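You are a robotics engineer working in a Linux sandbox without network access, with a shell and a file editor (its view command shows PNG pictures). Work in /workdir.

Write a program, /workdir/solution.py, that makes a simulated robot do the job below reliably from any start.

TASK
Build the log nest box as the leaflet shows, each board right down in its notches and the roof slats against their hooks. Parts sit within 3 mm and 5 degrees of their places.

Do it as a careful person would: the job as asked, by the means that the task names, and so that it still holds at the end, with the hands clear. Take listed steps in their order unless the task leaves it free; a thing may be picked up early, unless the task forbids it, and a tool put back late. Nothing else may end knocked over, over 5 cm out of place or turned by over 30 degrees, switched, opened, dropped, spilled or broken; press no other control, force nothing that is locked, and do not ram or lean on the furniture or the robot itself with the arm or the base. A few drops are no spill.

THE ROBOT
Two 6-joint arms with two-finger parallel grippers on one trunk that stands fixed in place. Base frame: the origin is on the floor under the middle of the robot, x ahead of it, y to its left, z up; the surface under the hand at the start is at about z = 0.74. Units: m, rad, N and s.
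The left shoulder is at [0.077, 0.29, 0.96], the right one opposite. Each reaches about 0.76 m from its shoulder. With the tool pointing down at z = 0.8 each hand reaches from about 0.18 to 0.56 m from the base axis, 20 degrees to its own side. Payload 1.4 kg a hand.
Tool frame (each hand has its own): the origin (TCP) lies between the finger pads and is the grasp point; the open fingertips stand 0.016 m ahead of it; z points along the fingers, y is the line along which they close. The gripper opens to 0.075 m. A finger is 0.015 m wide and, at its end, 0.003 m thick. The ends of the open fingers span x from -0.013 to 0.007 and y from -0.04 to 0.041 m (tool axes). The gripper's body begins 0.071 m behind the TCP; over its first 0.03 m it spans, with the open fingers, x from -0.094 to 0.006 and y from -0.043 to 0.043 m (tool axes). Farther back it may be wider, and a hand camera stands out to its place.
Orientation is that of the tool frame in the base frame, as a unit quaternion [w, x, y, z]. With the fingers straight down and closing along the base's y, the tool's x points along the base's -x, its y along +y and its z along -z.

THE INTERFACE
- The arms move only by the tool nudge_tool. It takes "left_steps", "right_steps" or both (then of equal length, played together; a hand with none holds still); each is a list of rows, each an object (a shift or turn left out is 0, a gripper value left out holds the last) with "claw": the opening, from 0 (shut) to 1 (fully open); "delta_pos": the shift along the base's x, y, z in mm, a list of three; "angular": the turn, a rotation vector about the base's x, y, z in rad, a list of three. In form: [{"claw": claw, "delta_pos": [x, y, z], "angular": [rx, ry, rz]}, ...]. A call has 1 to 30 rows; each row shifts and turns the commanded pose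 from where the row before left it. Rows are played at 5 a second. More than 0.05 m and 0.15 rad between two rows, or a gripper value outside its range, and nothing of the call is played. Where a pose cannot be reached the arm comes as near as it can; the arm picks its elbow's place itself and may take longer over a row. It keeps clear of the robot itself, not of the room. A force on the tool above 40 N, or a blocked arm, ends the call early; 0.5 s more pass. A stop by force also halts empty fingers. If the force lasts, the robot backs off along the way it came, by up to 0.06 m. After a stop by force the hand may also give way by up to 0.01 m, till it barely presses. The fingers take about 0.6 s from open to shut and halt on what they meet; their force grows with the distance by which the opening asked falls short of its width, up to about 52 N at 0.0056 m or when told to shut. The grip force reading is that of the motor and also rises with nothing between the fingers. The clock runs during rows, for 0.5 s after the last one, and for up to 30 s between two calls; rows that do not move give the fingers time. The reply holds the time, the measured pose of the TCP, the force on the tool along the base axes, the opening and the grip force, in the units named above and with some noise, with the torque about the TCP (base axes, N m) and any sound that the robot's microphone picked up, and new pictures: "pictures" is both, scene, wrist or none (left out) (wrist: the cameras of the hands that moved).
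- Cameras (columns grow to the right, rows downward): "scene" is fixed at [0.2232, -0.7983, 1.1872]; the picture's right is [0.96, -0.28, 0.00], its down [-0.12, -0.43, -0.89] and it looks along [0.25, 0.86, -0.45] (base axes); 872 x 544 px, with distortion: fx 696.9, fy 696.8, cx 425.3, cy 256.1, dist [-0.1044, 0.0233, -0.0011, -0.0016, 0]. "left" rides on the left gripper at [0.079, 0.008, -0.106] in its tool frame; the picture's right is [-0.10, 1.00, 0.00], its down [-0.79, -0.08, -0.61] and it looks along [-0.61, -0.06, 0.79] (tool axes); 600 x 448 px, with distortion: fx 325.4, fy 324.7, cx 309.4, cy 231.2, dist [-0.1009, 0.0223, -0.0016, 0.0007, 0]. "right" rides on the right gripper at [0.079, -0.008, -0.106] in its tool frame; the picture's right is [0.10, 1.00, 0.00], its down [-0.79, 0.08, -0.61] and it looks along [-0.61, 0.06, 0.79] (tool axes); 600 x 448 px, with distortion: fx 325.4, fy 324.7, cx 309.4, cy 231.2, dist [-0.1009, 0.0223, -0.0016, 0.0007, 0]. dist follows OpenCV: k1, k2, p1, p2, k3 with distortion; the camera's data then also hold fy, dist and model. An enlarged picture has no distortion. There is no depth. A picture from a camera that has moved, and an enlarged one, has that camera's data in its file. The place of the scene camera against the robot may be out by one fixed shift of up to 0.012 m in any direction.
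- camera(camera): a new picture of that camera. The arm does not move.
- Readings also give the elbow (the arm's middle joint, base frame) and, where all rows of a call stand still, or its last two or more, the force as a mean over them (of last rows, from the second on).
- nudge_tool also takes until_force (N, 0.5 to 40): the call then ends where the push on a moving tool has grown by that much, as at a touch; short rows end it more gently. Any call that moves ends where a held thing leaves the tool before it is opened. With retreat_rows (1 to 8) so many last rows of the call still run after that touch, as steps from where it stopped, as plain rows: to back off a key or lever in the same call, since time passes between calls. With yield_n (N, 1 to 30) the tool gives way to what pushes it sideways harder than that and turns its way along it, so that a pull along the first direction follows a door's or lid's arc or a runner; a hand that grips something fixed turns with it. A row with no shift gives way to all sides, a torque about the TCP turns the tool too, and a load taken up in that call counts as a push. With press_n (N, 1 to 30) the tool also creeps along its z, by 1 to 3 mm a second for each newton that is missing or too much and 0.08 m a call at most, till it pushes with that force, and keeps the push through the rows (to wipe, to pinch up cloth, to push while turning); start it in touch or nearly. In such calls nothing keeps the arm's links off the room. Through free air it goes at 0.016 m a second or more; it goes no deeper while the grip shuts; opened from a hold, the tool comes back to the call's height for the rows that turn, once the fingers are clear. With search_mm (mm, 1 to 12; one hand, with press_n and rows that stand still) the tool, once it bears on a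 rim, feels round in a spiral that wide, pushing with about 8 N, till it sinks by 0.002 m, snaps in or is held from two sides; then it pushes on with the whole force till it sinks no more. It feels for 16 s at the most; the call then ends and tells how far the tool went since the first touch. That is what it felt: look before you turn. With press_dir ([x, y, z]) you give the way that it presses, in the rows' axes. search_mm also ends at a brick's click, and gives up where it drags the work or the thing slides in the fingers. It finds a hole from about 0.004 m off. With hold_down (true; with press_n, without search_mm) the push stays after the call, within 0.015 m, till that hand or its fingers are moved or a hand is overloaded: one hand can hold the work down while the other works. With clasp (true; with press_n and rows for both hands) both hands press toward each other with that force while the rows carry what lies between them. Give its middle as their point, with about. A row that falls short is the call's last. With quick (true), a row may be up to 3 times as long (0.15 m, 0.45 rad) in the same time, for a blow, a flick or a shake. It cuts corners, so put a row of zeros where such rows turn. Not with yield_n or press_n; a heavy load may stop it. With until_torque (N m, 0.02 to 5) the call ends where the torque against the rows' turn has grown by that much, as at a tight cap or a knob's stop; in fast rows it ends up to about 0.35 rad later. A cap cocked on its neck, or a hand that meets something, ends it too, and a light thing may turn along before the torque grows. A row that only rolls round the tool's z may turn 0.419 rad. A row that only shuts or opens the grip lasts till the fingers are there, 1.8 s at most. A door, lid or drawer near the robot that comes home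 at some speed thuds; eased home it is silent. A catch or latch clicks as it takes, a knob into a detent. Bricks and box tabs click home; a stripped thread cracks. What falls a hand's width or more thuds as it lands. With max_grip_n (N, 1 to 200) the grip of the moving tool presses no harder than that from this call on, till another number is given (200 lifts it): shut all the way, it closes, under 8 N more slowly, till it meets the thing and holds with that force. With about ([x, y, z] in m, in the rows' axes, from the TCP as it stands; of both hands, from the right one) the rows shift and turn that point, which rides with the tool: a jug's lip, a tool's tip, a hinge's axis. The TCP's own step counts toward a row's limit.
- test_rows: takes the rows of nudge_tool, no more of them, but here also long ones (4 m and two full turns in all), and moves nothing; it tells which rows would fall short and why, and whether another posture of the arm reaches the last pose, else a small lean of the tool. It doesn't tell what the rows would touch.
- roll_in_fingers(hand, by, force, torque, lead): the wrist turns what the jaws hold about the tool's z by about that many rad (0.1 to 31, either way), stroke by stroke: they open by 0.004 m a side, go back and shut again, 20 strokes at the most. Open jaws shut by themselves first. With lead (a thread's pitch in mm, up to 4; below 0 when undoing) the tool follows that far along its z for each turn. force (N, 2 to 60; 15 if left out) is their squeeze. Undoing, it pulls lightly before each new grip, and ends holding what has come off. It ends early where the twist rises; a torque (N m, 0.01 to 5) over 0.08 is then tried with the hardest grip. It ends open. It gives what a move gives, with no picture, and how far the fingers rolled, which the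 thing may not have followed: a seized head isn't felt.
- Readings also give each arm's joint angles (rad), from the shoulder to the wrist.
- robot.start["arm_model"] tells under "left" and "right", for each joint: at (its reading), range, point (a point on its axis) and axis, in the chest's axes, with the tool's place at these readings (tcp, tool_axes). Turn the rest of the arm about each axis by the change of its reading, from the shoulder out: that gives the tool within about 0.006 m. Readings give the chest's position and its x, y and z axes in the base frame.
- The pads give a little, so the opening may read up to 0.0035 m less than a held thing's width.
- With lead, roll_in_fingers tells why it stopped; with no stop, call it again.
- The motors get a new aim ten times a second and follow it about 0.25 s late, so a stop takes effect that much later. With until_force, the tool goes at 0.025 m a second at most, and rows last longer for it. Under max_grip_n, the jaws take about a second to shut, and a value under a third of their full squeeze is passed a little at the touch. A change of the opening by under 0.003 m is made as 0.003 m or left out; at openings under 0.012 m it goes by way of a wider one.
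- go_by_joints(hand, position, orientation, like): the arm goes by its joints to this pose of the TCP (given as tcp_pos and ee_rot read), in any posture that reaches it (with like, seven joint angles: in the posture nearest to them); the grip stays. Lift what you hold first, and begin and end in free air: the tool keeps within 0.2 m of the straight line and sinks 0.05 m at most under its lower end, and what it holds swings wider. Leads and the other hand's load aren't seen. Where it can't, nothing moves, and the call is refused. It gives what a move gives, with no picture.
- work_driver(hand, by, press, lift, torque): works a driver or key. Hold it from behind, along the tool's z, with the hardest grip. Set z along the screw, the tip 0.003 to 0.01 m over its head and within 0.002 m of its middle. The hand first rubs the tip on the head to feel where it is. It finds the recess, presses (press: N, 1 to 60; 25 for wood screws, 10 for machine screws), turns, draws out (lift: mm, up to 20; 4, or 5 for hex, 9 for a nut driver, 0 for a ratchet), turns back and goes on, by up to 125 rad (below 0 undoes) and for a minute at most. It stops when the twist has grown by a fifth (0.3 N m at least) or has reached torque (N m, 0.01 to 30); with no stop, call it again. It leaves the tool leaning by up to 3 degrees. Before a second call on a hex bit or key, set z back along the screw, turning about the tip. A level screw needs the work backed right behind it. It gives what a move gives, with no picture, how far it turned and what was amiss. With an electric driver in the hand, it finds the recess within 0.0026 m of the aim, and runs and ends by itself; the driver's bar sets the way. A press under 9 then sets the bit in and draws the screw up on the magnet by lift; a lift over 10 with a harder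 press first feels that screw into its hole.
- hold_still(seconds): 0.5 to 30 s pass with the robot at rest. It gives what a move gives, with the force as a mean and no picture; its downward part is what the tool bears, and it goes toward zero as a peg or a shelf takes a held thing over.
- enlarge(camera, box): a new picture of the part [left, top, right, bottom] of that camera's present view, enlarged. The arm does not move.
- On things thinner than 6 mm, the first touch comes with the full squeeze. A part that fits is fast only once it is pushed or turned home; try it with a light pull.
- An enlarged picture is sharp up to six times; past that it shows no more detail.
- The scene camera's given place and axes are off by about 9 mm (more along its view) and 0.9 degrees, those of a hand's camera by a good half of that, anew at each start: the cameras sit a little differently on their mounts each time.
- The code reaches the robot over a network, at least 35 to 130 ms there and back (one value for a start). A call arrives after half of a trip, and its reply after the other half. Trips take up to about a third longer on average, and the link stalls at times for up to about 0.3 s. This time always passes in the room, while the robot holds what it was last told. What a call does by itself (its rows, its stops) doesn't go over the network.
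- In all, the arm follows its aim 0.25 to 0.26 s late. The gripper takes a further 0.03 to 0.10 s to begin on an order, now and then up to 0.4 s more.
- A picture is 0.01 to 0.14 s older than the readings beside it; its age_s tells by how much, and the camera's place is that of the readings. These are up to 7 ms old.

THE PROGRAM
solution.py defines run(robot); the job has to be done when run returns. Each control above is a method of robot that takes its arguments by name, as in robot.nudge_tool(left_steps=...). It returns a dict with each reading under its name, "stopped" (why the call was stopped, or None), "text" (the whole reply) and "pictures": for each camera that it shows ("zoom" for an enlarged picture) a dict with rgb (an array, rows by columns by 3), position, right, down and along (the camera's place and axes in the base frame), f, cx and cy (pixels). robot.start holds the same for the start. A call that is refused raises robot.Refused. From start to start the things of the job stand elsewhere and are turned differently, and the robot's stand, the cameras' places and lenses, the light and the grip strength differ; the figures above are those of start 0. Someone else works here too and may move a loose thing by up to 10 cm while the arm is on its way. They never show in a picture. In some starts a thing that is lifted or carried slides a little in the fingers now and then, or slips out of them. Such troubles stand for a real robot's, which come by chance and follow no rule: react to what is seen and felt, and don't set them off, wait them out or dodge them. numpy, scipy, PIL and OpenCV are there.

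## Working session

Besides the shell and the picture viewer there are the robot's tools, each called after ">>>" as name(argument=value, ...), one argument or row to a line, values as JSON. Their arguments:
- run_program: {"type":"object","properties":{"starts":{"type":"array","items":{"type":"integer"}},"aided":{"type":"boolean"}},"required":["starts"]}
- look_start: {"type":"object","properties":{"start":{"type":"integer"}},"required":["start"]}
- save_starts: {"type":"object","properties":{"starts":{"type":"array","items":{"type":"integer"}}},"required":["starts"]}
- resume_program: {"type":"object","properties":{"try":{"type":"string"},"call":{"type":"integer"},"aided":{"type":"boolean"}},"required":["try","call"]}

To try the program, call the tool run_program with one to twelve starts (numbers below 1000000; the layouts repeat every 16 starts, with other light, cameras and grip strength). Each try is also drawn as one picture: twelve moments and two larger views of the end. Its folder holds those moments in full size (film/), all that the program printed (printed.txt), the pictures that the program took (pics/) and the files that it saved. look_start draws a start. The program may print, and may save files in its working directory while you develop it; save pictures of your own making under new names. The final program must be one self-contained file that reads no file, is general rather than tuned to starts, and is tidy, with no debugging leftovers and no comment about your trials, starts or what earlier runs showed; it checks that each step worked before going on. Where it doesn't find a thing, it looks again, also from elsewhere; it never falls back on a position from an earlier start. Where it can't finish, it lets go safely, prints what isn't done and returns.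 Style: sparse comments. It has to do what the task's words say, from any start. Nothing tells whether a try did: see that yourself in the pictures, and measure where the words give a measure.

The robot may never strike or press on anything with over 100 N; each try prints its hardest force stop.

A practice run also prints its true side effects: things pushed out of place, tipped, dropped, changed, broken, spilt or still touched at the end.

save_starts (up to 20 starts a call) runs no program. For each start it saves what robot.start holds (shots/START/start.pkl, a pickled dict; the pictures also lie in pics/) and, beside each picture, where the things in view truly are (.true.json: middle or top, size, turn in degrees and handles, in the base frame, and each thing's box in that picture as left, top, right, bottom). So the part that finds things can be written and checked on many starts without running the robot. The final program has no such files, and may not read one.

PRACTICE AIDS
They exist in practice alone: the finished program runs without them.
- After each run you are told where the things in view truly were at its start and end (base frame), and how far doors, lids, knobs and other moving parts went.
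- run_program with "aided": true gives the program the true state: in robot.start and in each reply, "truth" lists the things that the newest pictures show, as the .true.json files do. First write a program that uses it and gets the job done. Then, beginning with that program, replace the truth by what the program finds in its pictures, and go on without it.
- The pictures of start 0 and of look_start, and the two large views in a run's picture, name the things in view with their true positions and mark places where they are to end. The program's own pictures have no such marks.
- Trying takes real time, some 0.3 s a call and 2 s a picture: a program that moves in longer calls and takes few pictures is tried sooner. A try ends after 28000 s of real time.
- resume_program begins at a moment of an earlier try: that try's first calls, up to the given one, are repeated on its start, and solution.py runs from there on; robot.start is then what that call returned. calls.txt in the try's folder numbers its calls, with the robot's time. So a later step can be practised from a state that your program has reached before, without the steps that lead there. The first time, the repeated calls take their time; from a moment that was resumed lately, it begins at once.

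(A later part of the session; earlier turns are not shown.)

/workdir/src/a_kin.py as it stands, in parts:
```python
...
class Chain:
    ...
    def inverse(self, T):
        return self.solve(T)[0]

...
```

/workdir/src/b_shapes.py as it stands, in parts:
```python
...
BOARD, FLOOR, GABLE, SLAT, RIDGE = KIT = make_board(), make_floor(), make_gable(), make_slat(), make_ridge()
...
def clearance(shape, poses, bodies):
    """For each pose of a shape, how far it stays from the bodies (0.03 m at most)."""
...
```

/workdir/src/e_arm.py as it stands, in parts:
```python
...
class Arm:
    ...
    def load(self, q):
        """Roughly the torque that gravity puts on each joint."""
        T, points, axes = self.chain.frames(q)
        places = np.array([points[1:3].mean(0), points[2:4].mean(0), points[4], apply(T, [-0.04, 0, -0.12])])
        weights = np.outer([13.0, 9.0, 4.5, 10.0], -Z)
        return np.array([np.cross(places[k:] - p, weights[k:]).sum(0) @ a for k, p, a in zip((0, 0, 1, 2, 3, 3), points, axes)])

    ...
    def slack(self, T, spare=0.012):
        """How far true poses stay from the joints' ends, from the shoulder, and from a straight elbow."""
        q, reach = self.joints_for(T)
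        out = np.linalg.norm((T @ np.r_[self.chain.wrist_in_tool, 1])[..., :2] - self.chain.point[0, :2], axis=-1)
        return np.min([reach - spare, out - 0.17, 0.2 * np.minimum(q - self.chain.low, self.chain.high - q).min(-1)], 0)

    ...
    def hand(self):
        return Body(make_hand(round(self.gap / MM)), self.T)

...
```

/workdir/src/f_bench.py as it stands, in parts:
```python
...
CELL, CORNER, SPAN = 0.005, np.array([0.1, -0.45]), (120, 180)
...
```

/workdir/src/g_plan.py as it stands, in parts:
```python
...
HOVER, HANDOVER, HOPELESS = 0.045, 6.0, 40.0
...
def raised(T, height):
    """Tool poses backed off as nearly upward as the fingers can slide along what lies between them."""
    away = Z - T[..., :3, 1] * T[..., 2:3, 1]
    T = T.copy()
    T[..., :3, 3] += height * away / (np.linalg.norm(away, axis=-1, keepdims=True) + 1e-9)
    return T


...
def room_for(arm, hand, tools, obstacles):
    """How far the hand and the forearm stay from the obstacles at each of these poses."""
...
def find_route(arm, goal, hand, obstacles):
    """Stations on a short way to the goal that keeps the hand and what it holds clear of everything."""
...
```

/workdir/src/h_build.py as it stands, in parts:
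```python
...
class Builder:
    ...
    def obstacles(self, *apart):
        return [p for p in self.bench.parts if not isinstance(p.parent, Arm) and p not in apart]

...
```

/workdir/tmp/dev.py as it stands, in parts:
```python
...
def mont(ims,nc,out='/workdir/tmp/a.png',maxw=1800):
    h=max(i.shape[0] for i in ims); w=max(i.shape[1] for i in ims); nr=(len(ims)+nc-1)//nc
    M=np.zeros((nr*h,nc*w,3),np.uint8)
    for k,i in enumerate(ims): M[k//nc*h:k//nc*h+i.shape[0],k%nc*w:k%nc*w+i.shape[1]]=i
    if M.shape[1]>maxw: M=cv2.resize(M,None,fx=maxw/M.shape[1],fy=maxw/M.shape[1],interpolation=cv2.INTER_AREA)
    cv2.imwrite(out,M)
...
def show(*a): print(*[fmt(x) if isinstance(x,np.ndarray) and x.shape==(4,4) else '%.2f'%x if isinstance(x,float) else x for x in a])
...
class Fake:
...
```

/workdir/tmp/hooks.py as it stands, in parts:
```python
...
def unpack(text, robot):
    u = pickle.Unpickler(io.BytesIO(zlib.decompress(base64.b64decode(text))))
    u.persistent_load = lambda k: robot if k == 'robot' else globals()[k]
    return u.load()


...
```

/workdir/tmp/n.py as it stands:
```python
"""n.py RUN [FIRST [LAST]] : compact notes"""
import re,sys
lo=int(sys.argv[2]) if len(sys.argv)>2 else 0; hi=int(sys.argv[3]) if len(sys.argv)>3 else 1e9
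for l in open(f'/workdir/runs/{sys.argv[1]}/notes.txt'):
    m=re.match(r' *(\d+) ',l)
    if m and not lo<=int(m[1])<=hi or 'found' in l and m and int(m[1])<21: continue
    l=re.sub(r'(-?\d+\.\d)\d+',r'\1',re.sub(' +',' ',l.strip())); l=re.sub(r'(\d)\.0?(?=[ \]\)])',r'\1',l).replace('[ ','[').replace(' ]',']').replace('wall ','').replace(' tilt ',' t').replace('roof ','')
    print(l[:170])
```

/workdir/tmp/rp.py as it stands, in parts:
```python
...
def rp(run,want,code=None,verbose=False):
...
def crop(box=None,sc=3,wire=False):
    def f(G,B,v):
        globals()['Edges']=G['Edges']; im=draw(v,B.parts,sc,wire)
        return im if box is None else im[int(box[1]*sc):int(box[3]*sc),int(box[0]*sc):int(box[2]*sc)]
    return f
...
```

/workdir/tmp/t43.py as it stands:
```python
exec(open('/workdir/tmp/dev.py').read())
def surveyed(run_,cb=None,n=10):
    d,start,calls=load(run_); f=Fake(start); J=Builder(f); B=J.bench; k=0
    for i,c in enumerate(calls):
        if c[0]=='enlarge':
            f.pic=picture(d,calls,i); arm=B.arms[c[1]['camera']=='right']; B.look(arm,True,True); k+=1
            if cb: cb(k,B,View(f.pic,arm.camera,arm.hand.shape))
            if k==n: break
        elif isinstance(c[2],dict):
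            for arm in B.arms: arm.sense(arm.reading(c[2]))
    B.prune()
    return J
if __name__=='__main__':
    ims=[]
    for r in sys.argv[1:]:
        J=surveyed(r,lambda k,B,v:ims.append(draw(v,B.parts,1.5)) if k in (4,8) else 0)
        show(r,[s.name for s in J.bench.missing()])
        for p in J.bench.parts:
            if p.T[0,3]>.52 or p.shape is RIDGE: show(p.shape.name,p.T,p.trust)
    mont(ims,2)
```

>>> run_program(
  starts=[0,1,3,23],
  aided=true,
)

```text
start 0: the program ran to its end; ended at 431 s after 324 calls; force stops 0; side effects: none; picture: runs/020_start0/film.png
truly, at the start (base frame, m): nest box floor middle [0.393, 0.032, 0.767], turned -26.0 degrees; notched wall board middle [0.27, 0.191, 0.77], turned 0.0 degrees; notched wall board middle [0.442, 0.19, 0.77], turned 0.0 degrees; notched wall board middle [0.27, 0.236, 0.77], turned 0.0 degrees; notched wall board middle [0.442, 0.235, 0.77], turned 0.0 degrees; notched wall board middle [0.27, 0.281, 0.77], turned 0.0 degrees; notched wall board middle [0.442, 0.28, 0.77], turned 0.0 degrees; notched wall board middle [0.27, 0.326, 0.77], turned 0.0 degrees; notched wall board middle [0.442, 0.325, 0.77], turned 0.0 degrees; notched wall board middle [0.27, 0.371, 0.77], turned 0.0 degrees; notched wall board middle [0.442, 0.37, 0.77], turned 0.0 degrees; entrance gable middle [0.272, -0.329, 0.781], turned 0.0 degrees; plain gable middle [0.44, -0.33, 0.781], turned 0.0 degrees; green roof slat middle [0.271, -0.159, 0.757], turned -90.0 degrees; green roof slat middle [0.441, -0.16, 0.757], turned -90.0 degrees; green roof slat middle [0.271, -0.239, 0.757], turned -90.0 degrees
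truly, at the end (base frame, m): nest box floor middle [0.393, 0.029, 0.767], turned -90.0 degrees; notched wall board middle [0.394, 0.081, 0.785], turned 0.0 degrees; notched wall board middle [0.393, -0.023, 0.785], turned 0.0 degrees; notched wall board middle [0.342, 0.029, 0.805], turned -90.0 degrees; notched wall board middle [0.446, 0.028, 0.805], turned -90.0 degrees; notched wall board middle [0.394, 0.08, 0.825], turned 0.0 degrees; notched wall board middle [0.393, -0.024, 0.825], turned 0.0 degrees; notched wall board middle [0.342, 0.028, 0.845], turned -90.0 degrees; notched wall board middle [0.446, 0.028, 0.845], turned -90.0 degrees; notched wall board middle [0.394, 0.08, 0.865], turned 0.0 degrees; notched wall board middle [0.394, -0.024, 0.865], turned 0.0 degrees; entrance gable middle [0.342, 0.028, 0.896], turned 90.0 degrees; plain gable middle [0.446, 0.027, 0.896], turned 90.0 degrees; green roof slat middle [0.394, 0.086, 0.895], turned 90.0 degrees; green roof slat middle [0.441, -0.16, 0.757], turned -90.0 degrees; green roof slat middle [0.271, -0.239, 0.757], turned -90.0 degrees
the roof slat does not sit right
the roof slat does not sit right
the roof slat does not sit right
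the roof slat does not sit right
the roof slat does not sit right
calls 324, real 961 s, in calls 888 s

start 1: the program ran to its end; ended at 104 s after 55 calls; force stops 0; side effects: nest wall00 is still touched; picture: runs/020_start1/film.png
truly, at the start (base frame, m): nest box floor middle [0.432, -0.012, 0.767], turned -87.0 degrees; notched wall board middle [0.302, 0.156, 0.77], turned 3.0 degrees; notched wall board middle [0.587, 0.104, 0.752], turned 76.0 degrees; notched wall board middle [0.299, 0.201, 0.77], turned 3.0 degrees; notched wall board middle [0.471, 0.21, 0.77], turned 3.0 degrees; notched wall board middle [0.297, 0.246, 0.77], turned 3.0 degrees; notched wall board middle [0.469, 0.255, 0.77], turned 3.0 degrees; notched wall board middle [0.295, 0.291, 0.77], turned 3.0 degrees; notched wall board middle [0.466, 0.3, 0.77], turned 3.0 degrees; notched wall board middle [0.292, 0.336, 0.77], turned 3.0 degrees; notched wall board middle [0.464, 0.345, 0.77], turned 3.0 degrees; entrance gable middle [0.331, -0.363, 0.781], turned 3.0 degrees; plain gable middle [0.499, -0.354, 0.781], turned 3.0 degrees; green roof slat middle [0.321, -0.193, 0.757], turned -87.0 degrees; green roof slat middle [0.491, -0.184, 0.757], turned -87.0 degrees; green roof slat middle [0.325, -0.273, 0.757], turned -87.0 degrees
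truly, at the end (base frame, m): nest box floor middle [0.341, -0.011, 0.773], turned -71.0 degrees; notched wall board middle [0.299, 0.158, 0.815], turned 3.0 degrees; notched wall board middle [0.587, 0.104, 0.752], turned 76.0 degrees; notched wall board middle [0.299, 0.201, 0.77], turned 3.0 degrees; notched wall board middle [0.471, 0.21, 0.77], turned 3.0 degrees; notched wall board middle [0.297, 0.246, 0.77], turned 3.0 degrees; notched wall board middle [0.469, 0.255, 0.77], turned 3.0 degrees; notched wall board middle [0.295, 0.291, 0.77], turned 3.0 degrees; notched wall board middle [0.466, 0.3, 0.77], turned 3.0 degrees; notched wall board middle [0.292, 0.336, 0.77], turned 3.0 degrees; notched wall board middle [0.464, 0.345, 0.77], turned 3.0 degrees; entrance gable middle [0.331, -0.363, 0.781], turned 3.0 degrees; plain gable middle [0.499, -0.354, 0.781], turned 3.0 degrees; green roof slat middle [0.321, -0.193, 0.757], turned -87.0 degrees; green roof slat middle [0.491, -0.184, 0.757], turned -87.0 degrees; green roof slat middle [0.325, -0.273, 0.757], turned -87.0 degrees
Traceback (most recent call last):
  File "solution.py", line 1842, in run
    inner_run(Recorder(robot))
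    ~~~~~~~~~^^^^^^^^^^^^^^^^^
  File "solution.py", line 1754, in run
    builder.build()
    ~~~~~~~~~~~~~^^
  File "solution.py", line 1739, in build
    self.step()
    ~~~~~~~~~^^
  File "solution.py", line 1823, in <lambda>
    Builder.step = lambda self: (snapshot(self.bench), plain_step(self))[1]
                                                       ~~~~~~~~~~^^^^^^
  File "solution.py", line 1731, in step
    self.fill(*self.choose(slots))
    ~~~~~~~~~^^^^^^^^^^^^^^^^^^^^^
  File "solution.py", line 1709, in fill
    self.place(arm, slot)
    ~~~~~~~~~~^^^^^^^^^^^
  File "solution.py", line 1621, in place
    tools = floor.T @ slot.local @ part.shape.twins @ inv(part.local)
            ^^^^^^^
AttributeError: 'NoneType' object has no attribute 'T'

calls 55, real 189 s, in calls 156 s

start 3: the program ran to its end; ended at 490 s after 299 calls; force stops 0; side effects: none; picture: runs/020_start3/film.png
truly, at the start (base frame, m): nest box floor middle [0.39, 0.011, 0.767], turned -92.0 degrees; notched wall board middle [0.257, 0.133, 0.77], turned 2.0 degrees; notched wall board middle [0.541, 0.08, 0.746], turned -85.0 degrees; notched wall board middle [0.255, 0.178, 0.77], turned 2.0 degrees; notched wall board middle [0.427, 0.183, 0.77], turned 2.0 degrees; notched wall board middle [0.254, 0.223, 0.77], turned 2.0 degrees; notched wall board middle [0.426, 0.228, 0.77], turned 2.0 degrees; notched wall board middle [0.253, 0.268, 0.77], turned 2.0 degrees; notched wall board middle [0.425, 0.273, 0.77], turned 2.0 degrees; notched wall board middle [0.252, 0.313, 0.77], turned 2.0 degrees; notched wall board middle [0.424, 0.318, 0.77], turned 2.0 degrees; entrance gable middle [0.273, -0.387, 0.781], turned 2.0 degrees; plain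 gable middle [0.441, -0.382, 0.781], turned 2.0 degrees; green roof slat middle [0.268, -0.217, 0.757], turned -88.0 degrees; green roof slat middle [0.438, -0.212, 0.757], turned -88.0 degrees; green roof slat middle [0.27, -0.297, 0.757], turned -88.0 degrees
truly, at the end (base frame, m): nest box floor middle [0.39, 0.011, 0.767], turned -92.0 degrees; notched wall board middle [0.389, -0.041, 0.785], turned 178.0 degrees; notched wall board middle [0.392, 0.062, 0.785], turned 178.0 degrees; notched wall board middle [0.339, 0.012, 0.805], turned -91.0 degrees; notched wall board middle [0.442, 0.009, 0.805], turned -91.0 degrees; notched wall board middle [0.392, 0.062, 0.825], turned -1.0 degrees; notched wall board middle [0.389, -0.042, 0.825], turned -1.0 degrees; notched wall board middle [0.338, 0.011, 0.845], turned -91.0 degrees; notched wall board middle [0.442, 0.009, 0.845], turned -91.0 degrees; notched wall board middle [0.391, 0.062, 0.865], turned -1.0 degrees; notched wall board middle [0.389, -0.042, 0.865], turned -1.0 degrees; entrance gable middle [0.338, 0.011, 0.896], turned 89.0 degrees; plain gable middle [0.442, 0.009, 0.896], turned 89.0 degrees; green roof slat middle [0.391, 0.068, 0.895], turned 89.0 degrees; green roof slat middle [0.388, -0.048, 0.895], turned -91.0 degrees; green roof slat middle [0.27, -0.297, 0.757], turned -88.0 degrees
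no clear way for the right hand
no roof slat can be brought to its place
no roof slat can be brought to its place
no roof slat can be brought to its place
no roof slat can be brought to its place
calls 299, real 1029 s, in calls 942 s

start 23: the program ran to its end; ended at 421 s after 277 calls; force stops 0; side effects: none; picture: runs/020_start23/film.png
truly, at the start (base frame, m): nest box floor middle [0.414, 0.0, 0.767], turned 91.0 degrees; notched wall board middle [0.299, 0.153, 0.77], turned -2.0 degrees; notched wall board middle [0.471, 0.146, 0.77], turned -2.0 degrees; notched wall board middle [0.301, 0.198, 0.77], turned -2.0 degrees; notched wall board middle [0.473, 0.191, 0.77], turned -2.0 degrees; notched wall board middle [0.303, 0.243, 0.77], turned -2.0 degrees; notched wall board middle [0.475, 0.236, 0.77], turned -2.0 degrees; notched wall board middle [0.305, 0.288, 0.77], turned -2.0 degrees; notched wall board middle [0.476, 0.281, 0.77], turned -2.0 degrees; notched wall board middle [0.306, 0.333, 0.77], turned -2.0 degrees; notched wall board middle [0.478, 0.326, 0.77], turned -2.0 degrees; entrance gable middle [0.282, -0.367, 0.781], turned -2.0 degrees; plain gable middle [0.45, -0.373, 0.781], turned -2.0 degrees; green roof slat middle [0.287, -0.197, 0.757], turned -92.0 degrees; green roof slat middle [0.457, -0.204, 0.757], turned -92.0 degrees; green roof slat middle [0.284, -0.277, 0.757], turned -92.0 degrees
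truly, at the end (base frame, m): nest box floor middle [0.414, 0.0, 0.767], turned 91.0 degrees; notched wall board middle [0.414, 0.052, 0.785], turned 1.0 degrees; notched wall board middle [0.415, -0.052, 0.785], turned 1.0 degrees; notched wall board middle [0.363, -0.001, 0.805], turned -89.0 degrees; notched wall board middle [0.467, 0.001, 0.805], turned -89.0 degrees; notched wall board middle [0.414, 0.052, 0.825], turned 1.0 degrees; notched wall board middle [0.416, -0.052, 0.825], turned 1.0 degrees; notched wall board middle [0.363, -0.001, 0.845], turned -89.0 degrees; notched wall board middle [0.467, 0.001, 0.845], turned -89.0 degrees; notched wall board middle [0.414, 0.052, 0.865], turned 1.0 degrees; notched wall board middle [0.416, -0.052, 0.865], turned -179.0 degrees; entrance gable middle [0.364, -0.002, 0.896], turned 91.0 degrees; plain gable middle [0.468, 0.0, 0.896], turned 91.0 degrees; green roof slat middle [0.287, -0.197, 0.757], turned -92.0 degrees; green roof slat middle [0.415, -0.059, 0.895], turned -89.0 degrees; green roof slat middle [0.414, 0.057, 0.895], turned -89.0 degrees
a wall board slipped out of the left hand
no roof slat can be brought to its place
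no roof slat can be brought to its place
no roof slat can be brought to its place
no roof slat can be brought to its place
calls 277, real 890 s, in calls 821 s
```

```bash
cd /workdir && echo S0; python tmp/n.py 020_start0 205 250; echo S1; python tmp/n.py 020_start1 19; echo S3;  python tmp/n.py 020_start3 19 | grep -vE "down|entry|choose|gap|placed|take .* board .* 769" | head -50; echo S23; python tmp/n.py 020_start23 | grep -B6 -A16 "slipped out"
```

```text
S0
205 entry True True off [-1.5 0 23.4]
207 down [-0.5 -0.1 -1] [-0 0 -0] [0.8 1.4 6] play [1.3 1]
210 placed [0.5 1.3 0.1] [0 0.2 -0.3] 0 (390.8 32.8 750 | -90.3 t0.1)
210 choose slat 6 0.2
214 take left slat (269.6 -156.9 753.9 | 0.2 t0.1) tool (283.1 -156.9 768.4 | 0.2 t0.1) moved [0 -0 -0]
217 gap 36.9 [0.9 0.3 -0.6] [-0 0 -0.4]
222 entry True True off [1 -0.2 27.9]
224 down [0.9 -2.3 -2.3] [-0 -0.1 0.1] [-5.1 2.5 2.3] play [-0.6 1.2]
227 placed [-2 2 -2.3] [0.2 0.1 0] 0 (391.2 32.4 750 | -90.1 t0.1)
227 TROUBLE the slat does not sit right
227 choose slat 6 0.0
229 take left slat (393.2 85.9 892.2 | -0 t35.3) tool (376.9 94.3 904 | -174.2 t36.5) moved [-0 -0 0.1]
232 gap 36.9 [0.5 1.4 0.7] [-0.3 0.2 -0.2]
237 entry True True off [0.8 -0 27.7]
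239 down [1.1 -2.1 -1.9] [-0.1 -0.1 -0.2] [-3.3 3.1 2.5] play [-0.5 1.6]
242 placed [-2 2.1 -1.9] [0.3 0 0.2] 0 (391.5 32.2 750 | -90 t0.1)
242 TROUBLE the slat does not sit right
242 choose slat 6 0.0
244 take left slat (393.3 86 892.4 | 0.2 t35.4) tool (376.9 94.4 904.2 | -174 t36.6) moved [-0.1 0 -0]
247 gap 37.2 [-0.2 0.2 -1] [0.1 -0.1 0.1]
S1
20 lost board (597.1 110.6 751.2 | -103.6 t84.2)
20 survey board
20 inspect [600 0 750] right (573.2 -51.4 878.3 | 92.7 t26.4)
22 inspect [570 0 750] right (560.7 -49 868 | 84.1 t23.3)
24 inspect [570 -140 750] right (567.4 -188.4 869.9 | 74.5 t22.5)
26 inspect [570 140 750] left (565.6 162.1 869.2 | -83.3 t10.7)
29 inspect [420 0 750] left (428.4 38.3 869.6 | -97.6 t19.1)
31 found board (596.4 109.7 752.8 | 76.5 t83.8) 5.7 0
31 inspect [420 -140 750] left (431.2 -98.9 870.7 | -107.9 t20.7)
33 inspect [420 140 750] left (440.4 171.9 870.4 | -111.3 t18.6)
35 sites 401 (442.5 -8.5 750 | -86.2 t0.2) 33.9 (360 0 750 | 110 t0) 24.7
38 take right floor (442.4 -8.3 750 | -86.3 t0.1) tool (391.5 -27.9 783.4 | -86.3 t10) moved [-0 0.2 0]
41 gap 11.8 [0.3 1.3 0.6] [-0.1 0.2 -0.1]
49 set down (355.1 -3.5 750 | 109.3 t0) (360 0 750 | 110 t0)
49 choose board 0 0.2
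52 refind floor (357.2 -9.8 750 | 110.6 t0.1) 93.9 193.6
52 refind floor (357.2 -9.8 750 | 110.6 t0.1) 93.8 193.6
52 lost floor (355.1 -3.5 750 | 109.3 t0)
52 take left board (312.2 160.4 769.9 | 3.8 t0) tool (298.8 159.5 782.9 | -176.2 t0) moved [-0 0 0]
54 gap 11 [0 -0.5 0.5] [-0.1 0.4 0.1]
55 Traceback (most recent call last):
File "solution.py", line 1842, in run
inner_run(Recorder(robot))
~~~~~~~~~^^^^^^^^^^^^^^^^^
File "solution.py", line 1754, in run
builder.build()
~~~~~~~~~~~~~^^
File "solution.py", line 1739, in build
self.step()
~~~~~~~~~^^
File "solution.py", line 1823, in <lambda>
Builder.step = lambda self: (snapshot(self.bench), plain_step(self))[1]
~~~~~~~~~~^^^^^^
File "solution.py", line 1731, in step
self.fill(*self.choose(slots))
~~~~~~~~~^^^^^^^^^^^^^^^^^^^^^
File "solution.py", line 1709, in fill
self.place(arm, slot)
~~~~~~~~~~^^^^^^^^^^^
File "solution.py", line 1621, in place
tools = floor.T @ slot.local @ part.shape.twins @ inv(part.local)
^^^^^^^
AttributeError: 'NoneType' object has no attribute 'T'

S3
20 lost board (550.5 85.2 747.2 | -83.9 t89.6)
20 survey board gable
20 inspect [600 0 750] left (559.2 3.7 878.5 | 33.1 t22.2)
23 found board (551.1 85.1 746.2 | -84.1 t89.1) 14.1 0
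23 inspect [570 0 750] left (529.3 -9.3 871.9 | 33.8 t23.3)
25 inspect [570 -140 750] right (544.6 -114.5 873.1 | -51.1 t17.8)
28 inspect [570 140 750] left (544.3 121.9 873.6 | 44.8 t18.7)
31 found board (436 232 769.8 | 2.1 t0) 36.7 0
31 inspect [420 0 750] left (383.6 -12.4 868.5 | 28.7 t22)
33 inspect [420 -140 750] left (381.6 -136.4 885.1 | 3.2 t21.8)
35 inspect [420 140 750] left (394.6 119.7 869 | 50.5 t19.2)
37 inspect [570 -280 750] right (557.4 -242.7 872.1 | -84.5 t19.6)
40 inspect [570 280 750] left (556.4 265.4 871.6 | 57 t13.3)
43 inspect [270 0 750] left (241.2 5.6 880.6 | -4.1 t17.9)
45 inspect [420 -280 750] right (439.6 -305.5 868.7 | 146.3 t15.2)
49 found gable (454.9 -379 750 | -178.2 t0) 30.1 0
49 sites 5 (401.9 14.4 750 | 88.5 t0.1) 27 (401.9 14.4 750 | 88.5 t0.1) 27.0
52 take left board (552.4 84.4 746.4 | -84.2 t89.3) tool (545.6 153.2 757.9 | 96 t20) moved [0 -0 0]
61 take right board (316 -77.5 916.9 | -146 t40.2) tool (306.3 -93.6 929.8 | -158.5 t39) moved [0.5 0.5 0.6]
78 take right board (267.9 136 770 | -178.2 t0.1) tool (281.4 136.4 783 | 1.8 t0.1) moved [-0 0 -0]
211 take right gable (454 -378.7 750.1 | -178.2 t0) tool (422.9 -379.7 785.6 | -178.2 t20) moved [0.1 0.1 0]
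226 take right gable (286.1 -384.2 750.1 | -178.2 t0) tool (260.5 -385 786 | -178.2 t0) moved [0.1 0 0]
242 take right slat (449.8 -208.4 753.9 | -178.2 t0) tool (433.5 -208.9 768.5 | -178.2 t10) moved [0 0 -0]
257 take right slat (279.6 -213.9 753.8 | 1.8 t0) tool (268.8 -214.3 767.8 | -178.2 t10) moved [-0 -0 -0]
261 TROUBLE no clear way for the right hand
272 take left slat (293.1 150.2 754 | -179.9 t0) tool (294.6 150.2 768.5 | -179.9 t0) moved [-0 -0 0]
285 inspect [300.7 -293.6 753.7] right (327.6 -312 869.9 | 163.7 t15.4)
288 TROUBLE no slat can be brought to its place
288 inspect [452.8 -288.7 753.8] right (464.6 -321.9 870.5 | 127.8 t16.7)
290 TROUBLE no slat can be brought to its place
290 inspect [300.7 -293.6 753.7] right (338.9 -303.9 871.4 | 163.6 t19.5)
292 TROUBLE no slat can be brought to its place
292 inspect [452.7 -288.8 753.8] right (462.5 -304.8 870.9 | 140.5 t8.5)
294 TROUBLE no slat can be brought to its place
294 inspect [402.8 43.5 899.9] right (412.9 2.5 1013.1 | 96.9 t21)
296 refind slat (400.7 -43.1 894.4 | -1.8 t34.5) 27.2 53.6
296 inspect [401.4 -16.1 900] right (406.4 -60.3 1010.1 | 107.6 t21.6)
298 end 3 [-0.3 0.1 0.8] [-0.2 0.2 0.3] [1 1.1 -1.1] [0 0.3 -0.3]
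S23
139 placed [-1.6 -0.9 0.3] [0.4 0.2 0.2] 0 (412.9 -3 749.8 | -89.2 t0.1)
139 choose board 4 0.2
141 take left board (476.7 323.3 769.8 | 177.9 t0) tool (457.7 324 782.3 | 177.9 t20) moved [-0 0 -0]
143 gap 11.4 [1 0.1 1.1] [0.1 0.3 -0.1]
145 STOPPED stopped in row 5 (left hand): the held thing left the tool; the commanded pose is now the measured one clock: 215.8 left_tcp_pos: [0.4, 0.1, 0.9] left_ee_rot:
145 lost board (467.4 194.2 888.7 | -0 t5.6)
145 TROUBLE a board slipped out of the left hand
145 inspect [467.4 194.2 750] left (476.7 216.8 870.1 | -130.6 t10.1)
147 found board (461.8 216 764.1 | -173.2 t88.8) 35.1 0
147 choose board 4 6.5
149 take left board (461.9 215.9 764.4 | -173.2 t89.3) tool (525.2 223.3 776.3 | -173.3 t9.9) moved [0 -0 0]
152 gap 38.5 [-0.3 0.1 -0.1] [-0 0.3 0.1]
158 take right board (245 23.2 1000.5 | -24.9 t38.1) tool (245.3 14.7 1010.4 | -18.6 t42.9) moved [-0.1 0.3 0.2]
161 gap 11.2 [0.3 1.4 -0.5] [-0.1 0.3 0.3]
168 entry True True off [-0.9 1.4 29.3]
170 down [0.6 -0.2 -0.1] [-0.1 -0.3 0] [0.5 0 4.3] play [-1 0.8]
173 placed [-2 0.9 -0.2] [-0.2 0.4 0.3] 0 (412.6 -2.9 749.9 | -89.2 t0.2)
173 choose board 4 0.2
176 take left board (304.7 329.8 769.8 | -2.2 t0) tool (291.2 330.3 782.7 | 177.8 t0) moved [0 -0 0]
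178 gap 11.2 [0.4 -0 1.4] [0 0.4 0.5]
183 entry True True off [-1.2 0.8 22.9]
185 down [-0.8 0.3 2] [-0.5 0 0] [5.4 -3.6 7] play [0.4 -0.9]
188 placed [0.1 -0.5 1.7] [-0.5 0.5 0.4] 0 (412.5 -2.9 749.9 | -89.3 t0.2)
```

```bash
cd /workdir && cat > tmp/t46.py <<'EOF'
__name__='x'
exec(open('/workdir/tmp/rp.py').read())
o=rp('020_start0',{223:crop((130,0,480,300),2.5),226:crop((130,0,480,300),2.5)})
def votes(G,B,v):
    im=(B.votes.reshape(SPAN)*25+128).clip(0,255).astype(np.uint8)
    return cv2.cvtColor(cv2.resize(im[::-1,::-1],None,fx=4.8,fy=4.8,interpolation=0),cv2.COLOR_GRAY2BGR)
p=rp('020_start1',{34:votes,48:crop(None,1.4)})
mont(list(o.values())+list(p.values()),2)
EOF
OMP_NUM_THREADS=1 python tmp/t46.py
```

```text
(no output)
```

View /workdir/tmp/a.png

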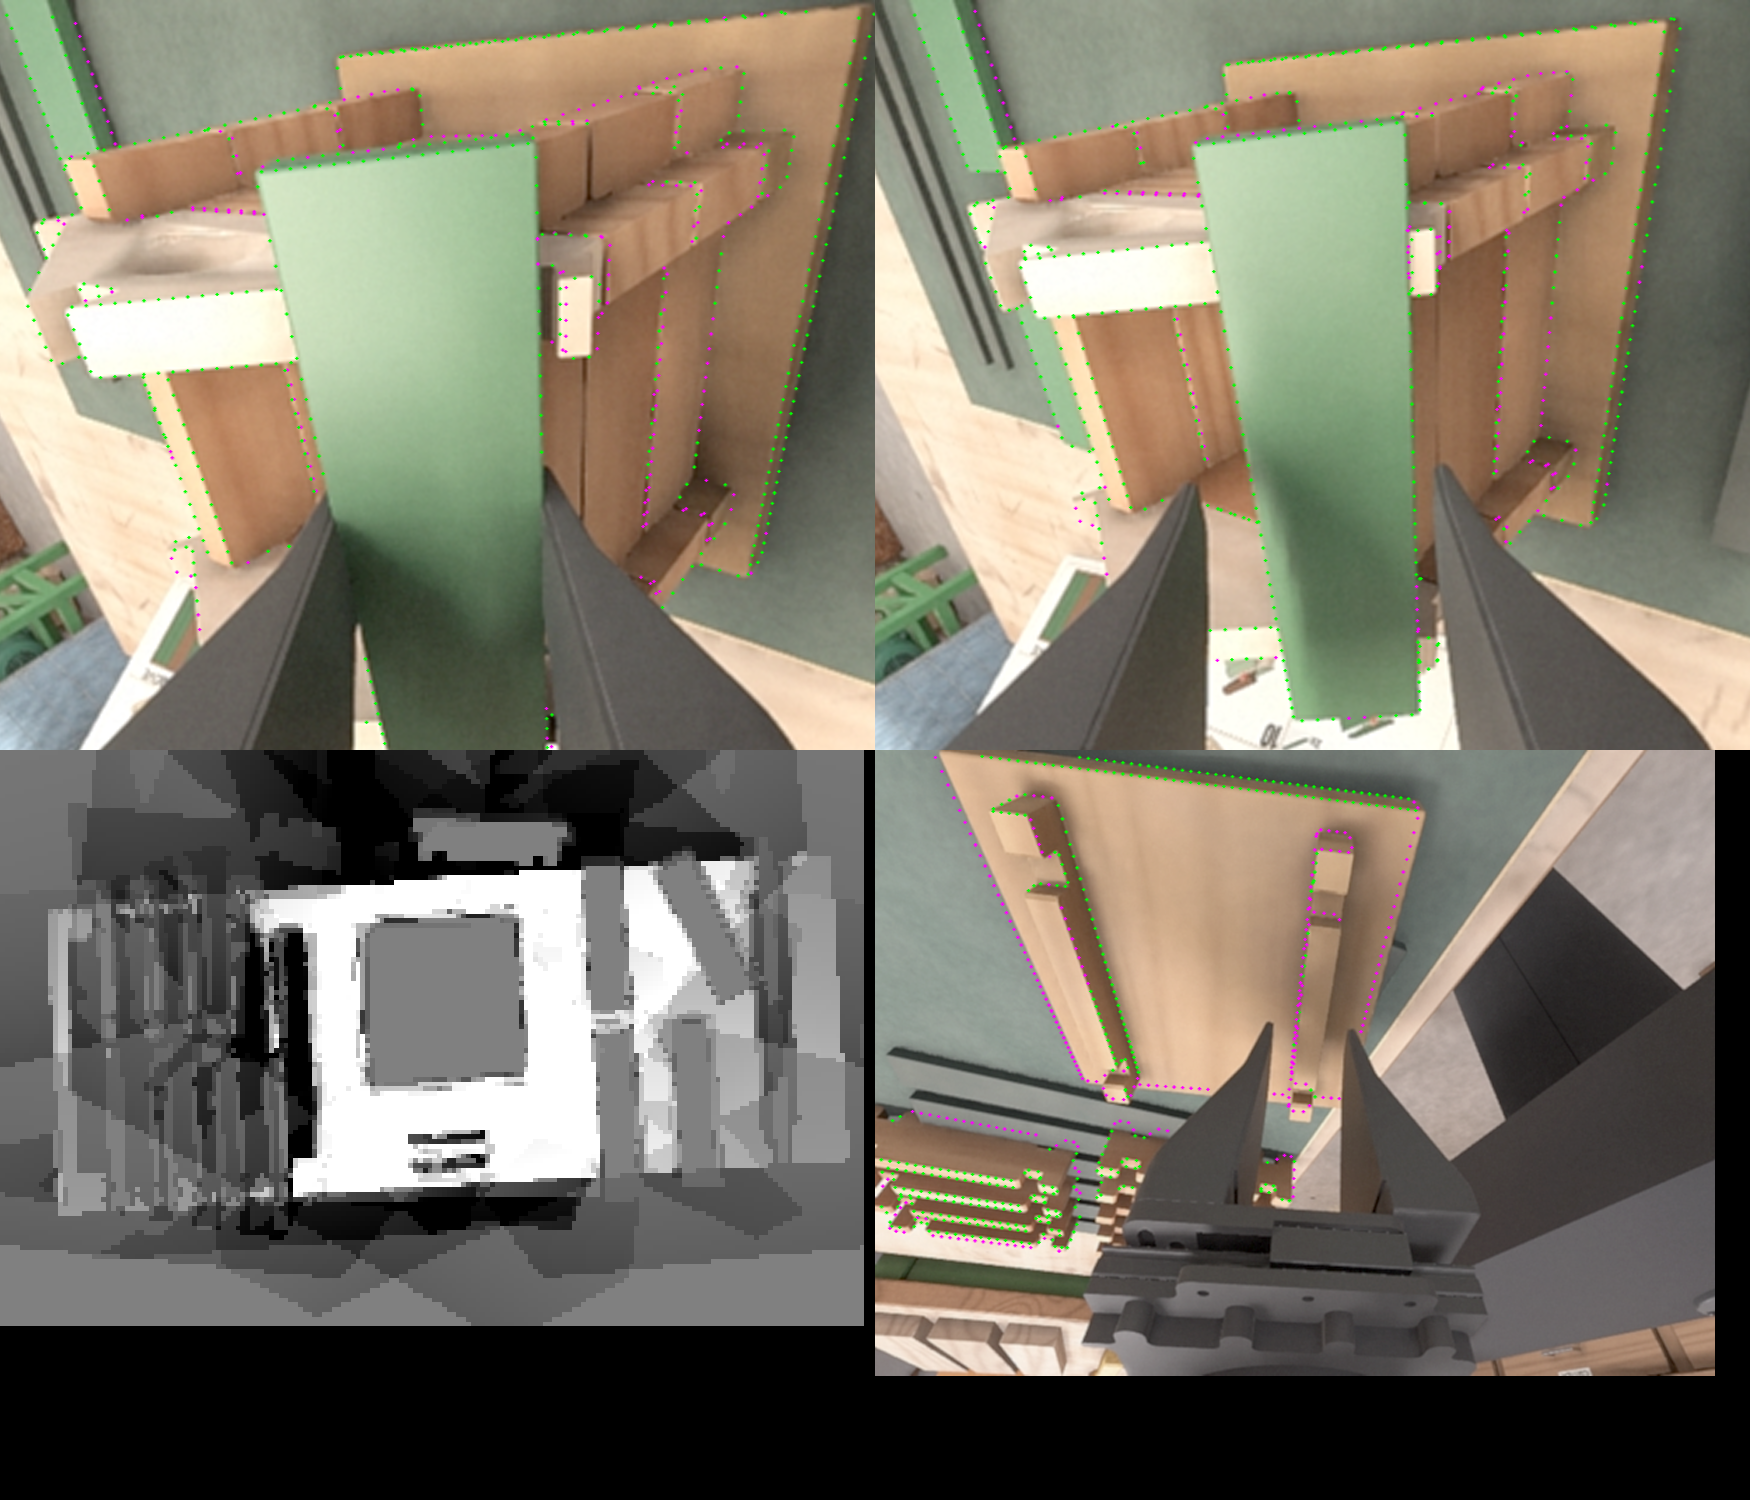

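```bash
cd /workdir && cat > tmp/t47.py <<'EOF'
__name__='x'
exec(open('/workdir/tmp/t43.py').read())
d,start,calls=load('020_start3')
print([c[2]['truth'][:1] for c in calls if c[0]=='enlarge'][-3])
import io,base64,zlib
class Recorder: pass
exec(open('/workdir/tmp/hooks.py').read().split('FIRST = 0')[1].split('def snapshot')[0])
def state(run,n):
    J=Builder(Fake(load(run)[1])); J.bench=B=unpack(open(f'/workdir/runs/{run}/state_{n}.txt').read(),None); J.arms,J.belief=B.arms,B.belief; return J
if sys.argv[0].endswith('t47.py'):
  J=state('020_start3',261); R=J.arms[1]; show(R.T,R.gap,R.setbacks[-1])
  goal=raised(R.setbacks[-1],HOVER); ends=np.array([R.T,goal]); print(R.chain.inverse(ends),R.slack(ends),R.chain.low,R.chain.high)
  print(room_for(R,R.hand.shape,ends,J.obstacles()),clearance(SLAT,ends@R.held.local,J.obstacles()))
  for k in range(6):
    try: print(len(find_route(R,goal,R.hand.shape,J.obstacles())))
    except Slipped as e: print(e)
EOF
OMP_NUM_THREADS=1 python tmp/t47.py
```

```text
[{'name': 'nest box floor', 'centre': [0.39, 0.011, 0.767], 'size': [0.164, 0.164, 0.035], 'yaw': -92.0, 'tilt': 0, 'foot_top_z': [0.75, 0.785]}]
(267.0 -215.7 812.9 | -178.1 tilt 10.3) 0.04 (329.8 150.0 769.0 | 0.0 tilt 9.8)
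[[ 0.3   0.37  2.16  0.79  1.52  0.26]
 [ 1.16  0.99  1.06  1.02  1.73 -1.99]] [0.12 0.01] [-2.58 -1.54  0.03 -1.54  0.03 -2.06] [3.02 2.06 3.05 1.54 3.11 2.06]
[0.03 0.02] [0.03 0.03]
no clear way for the right hand
no clear way for the right hand
3
3
4
no clear way for the right hand
```

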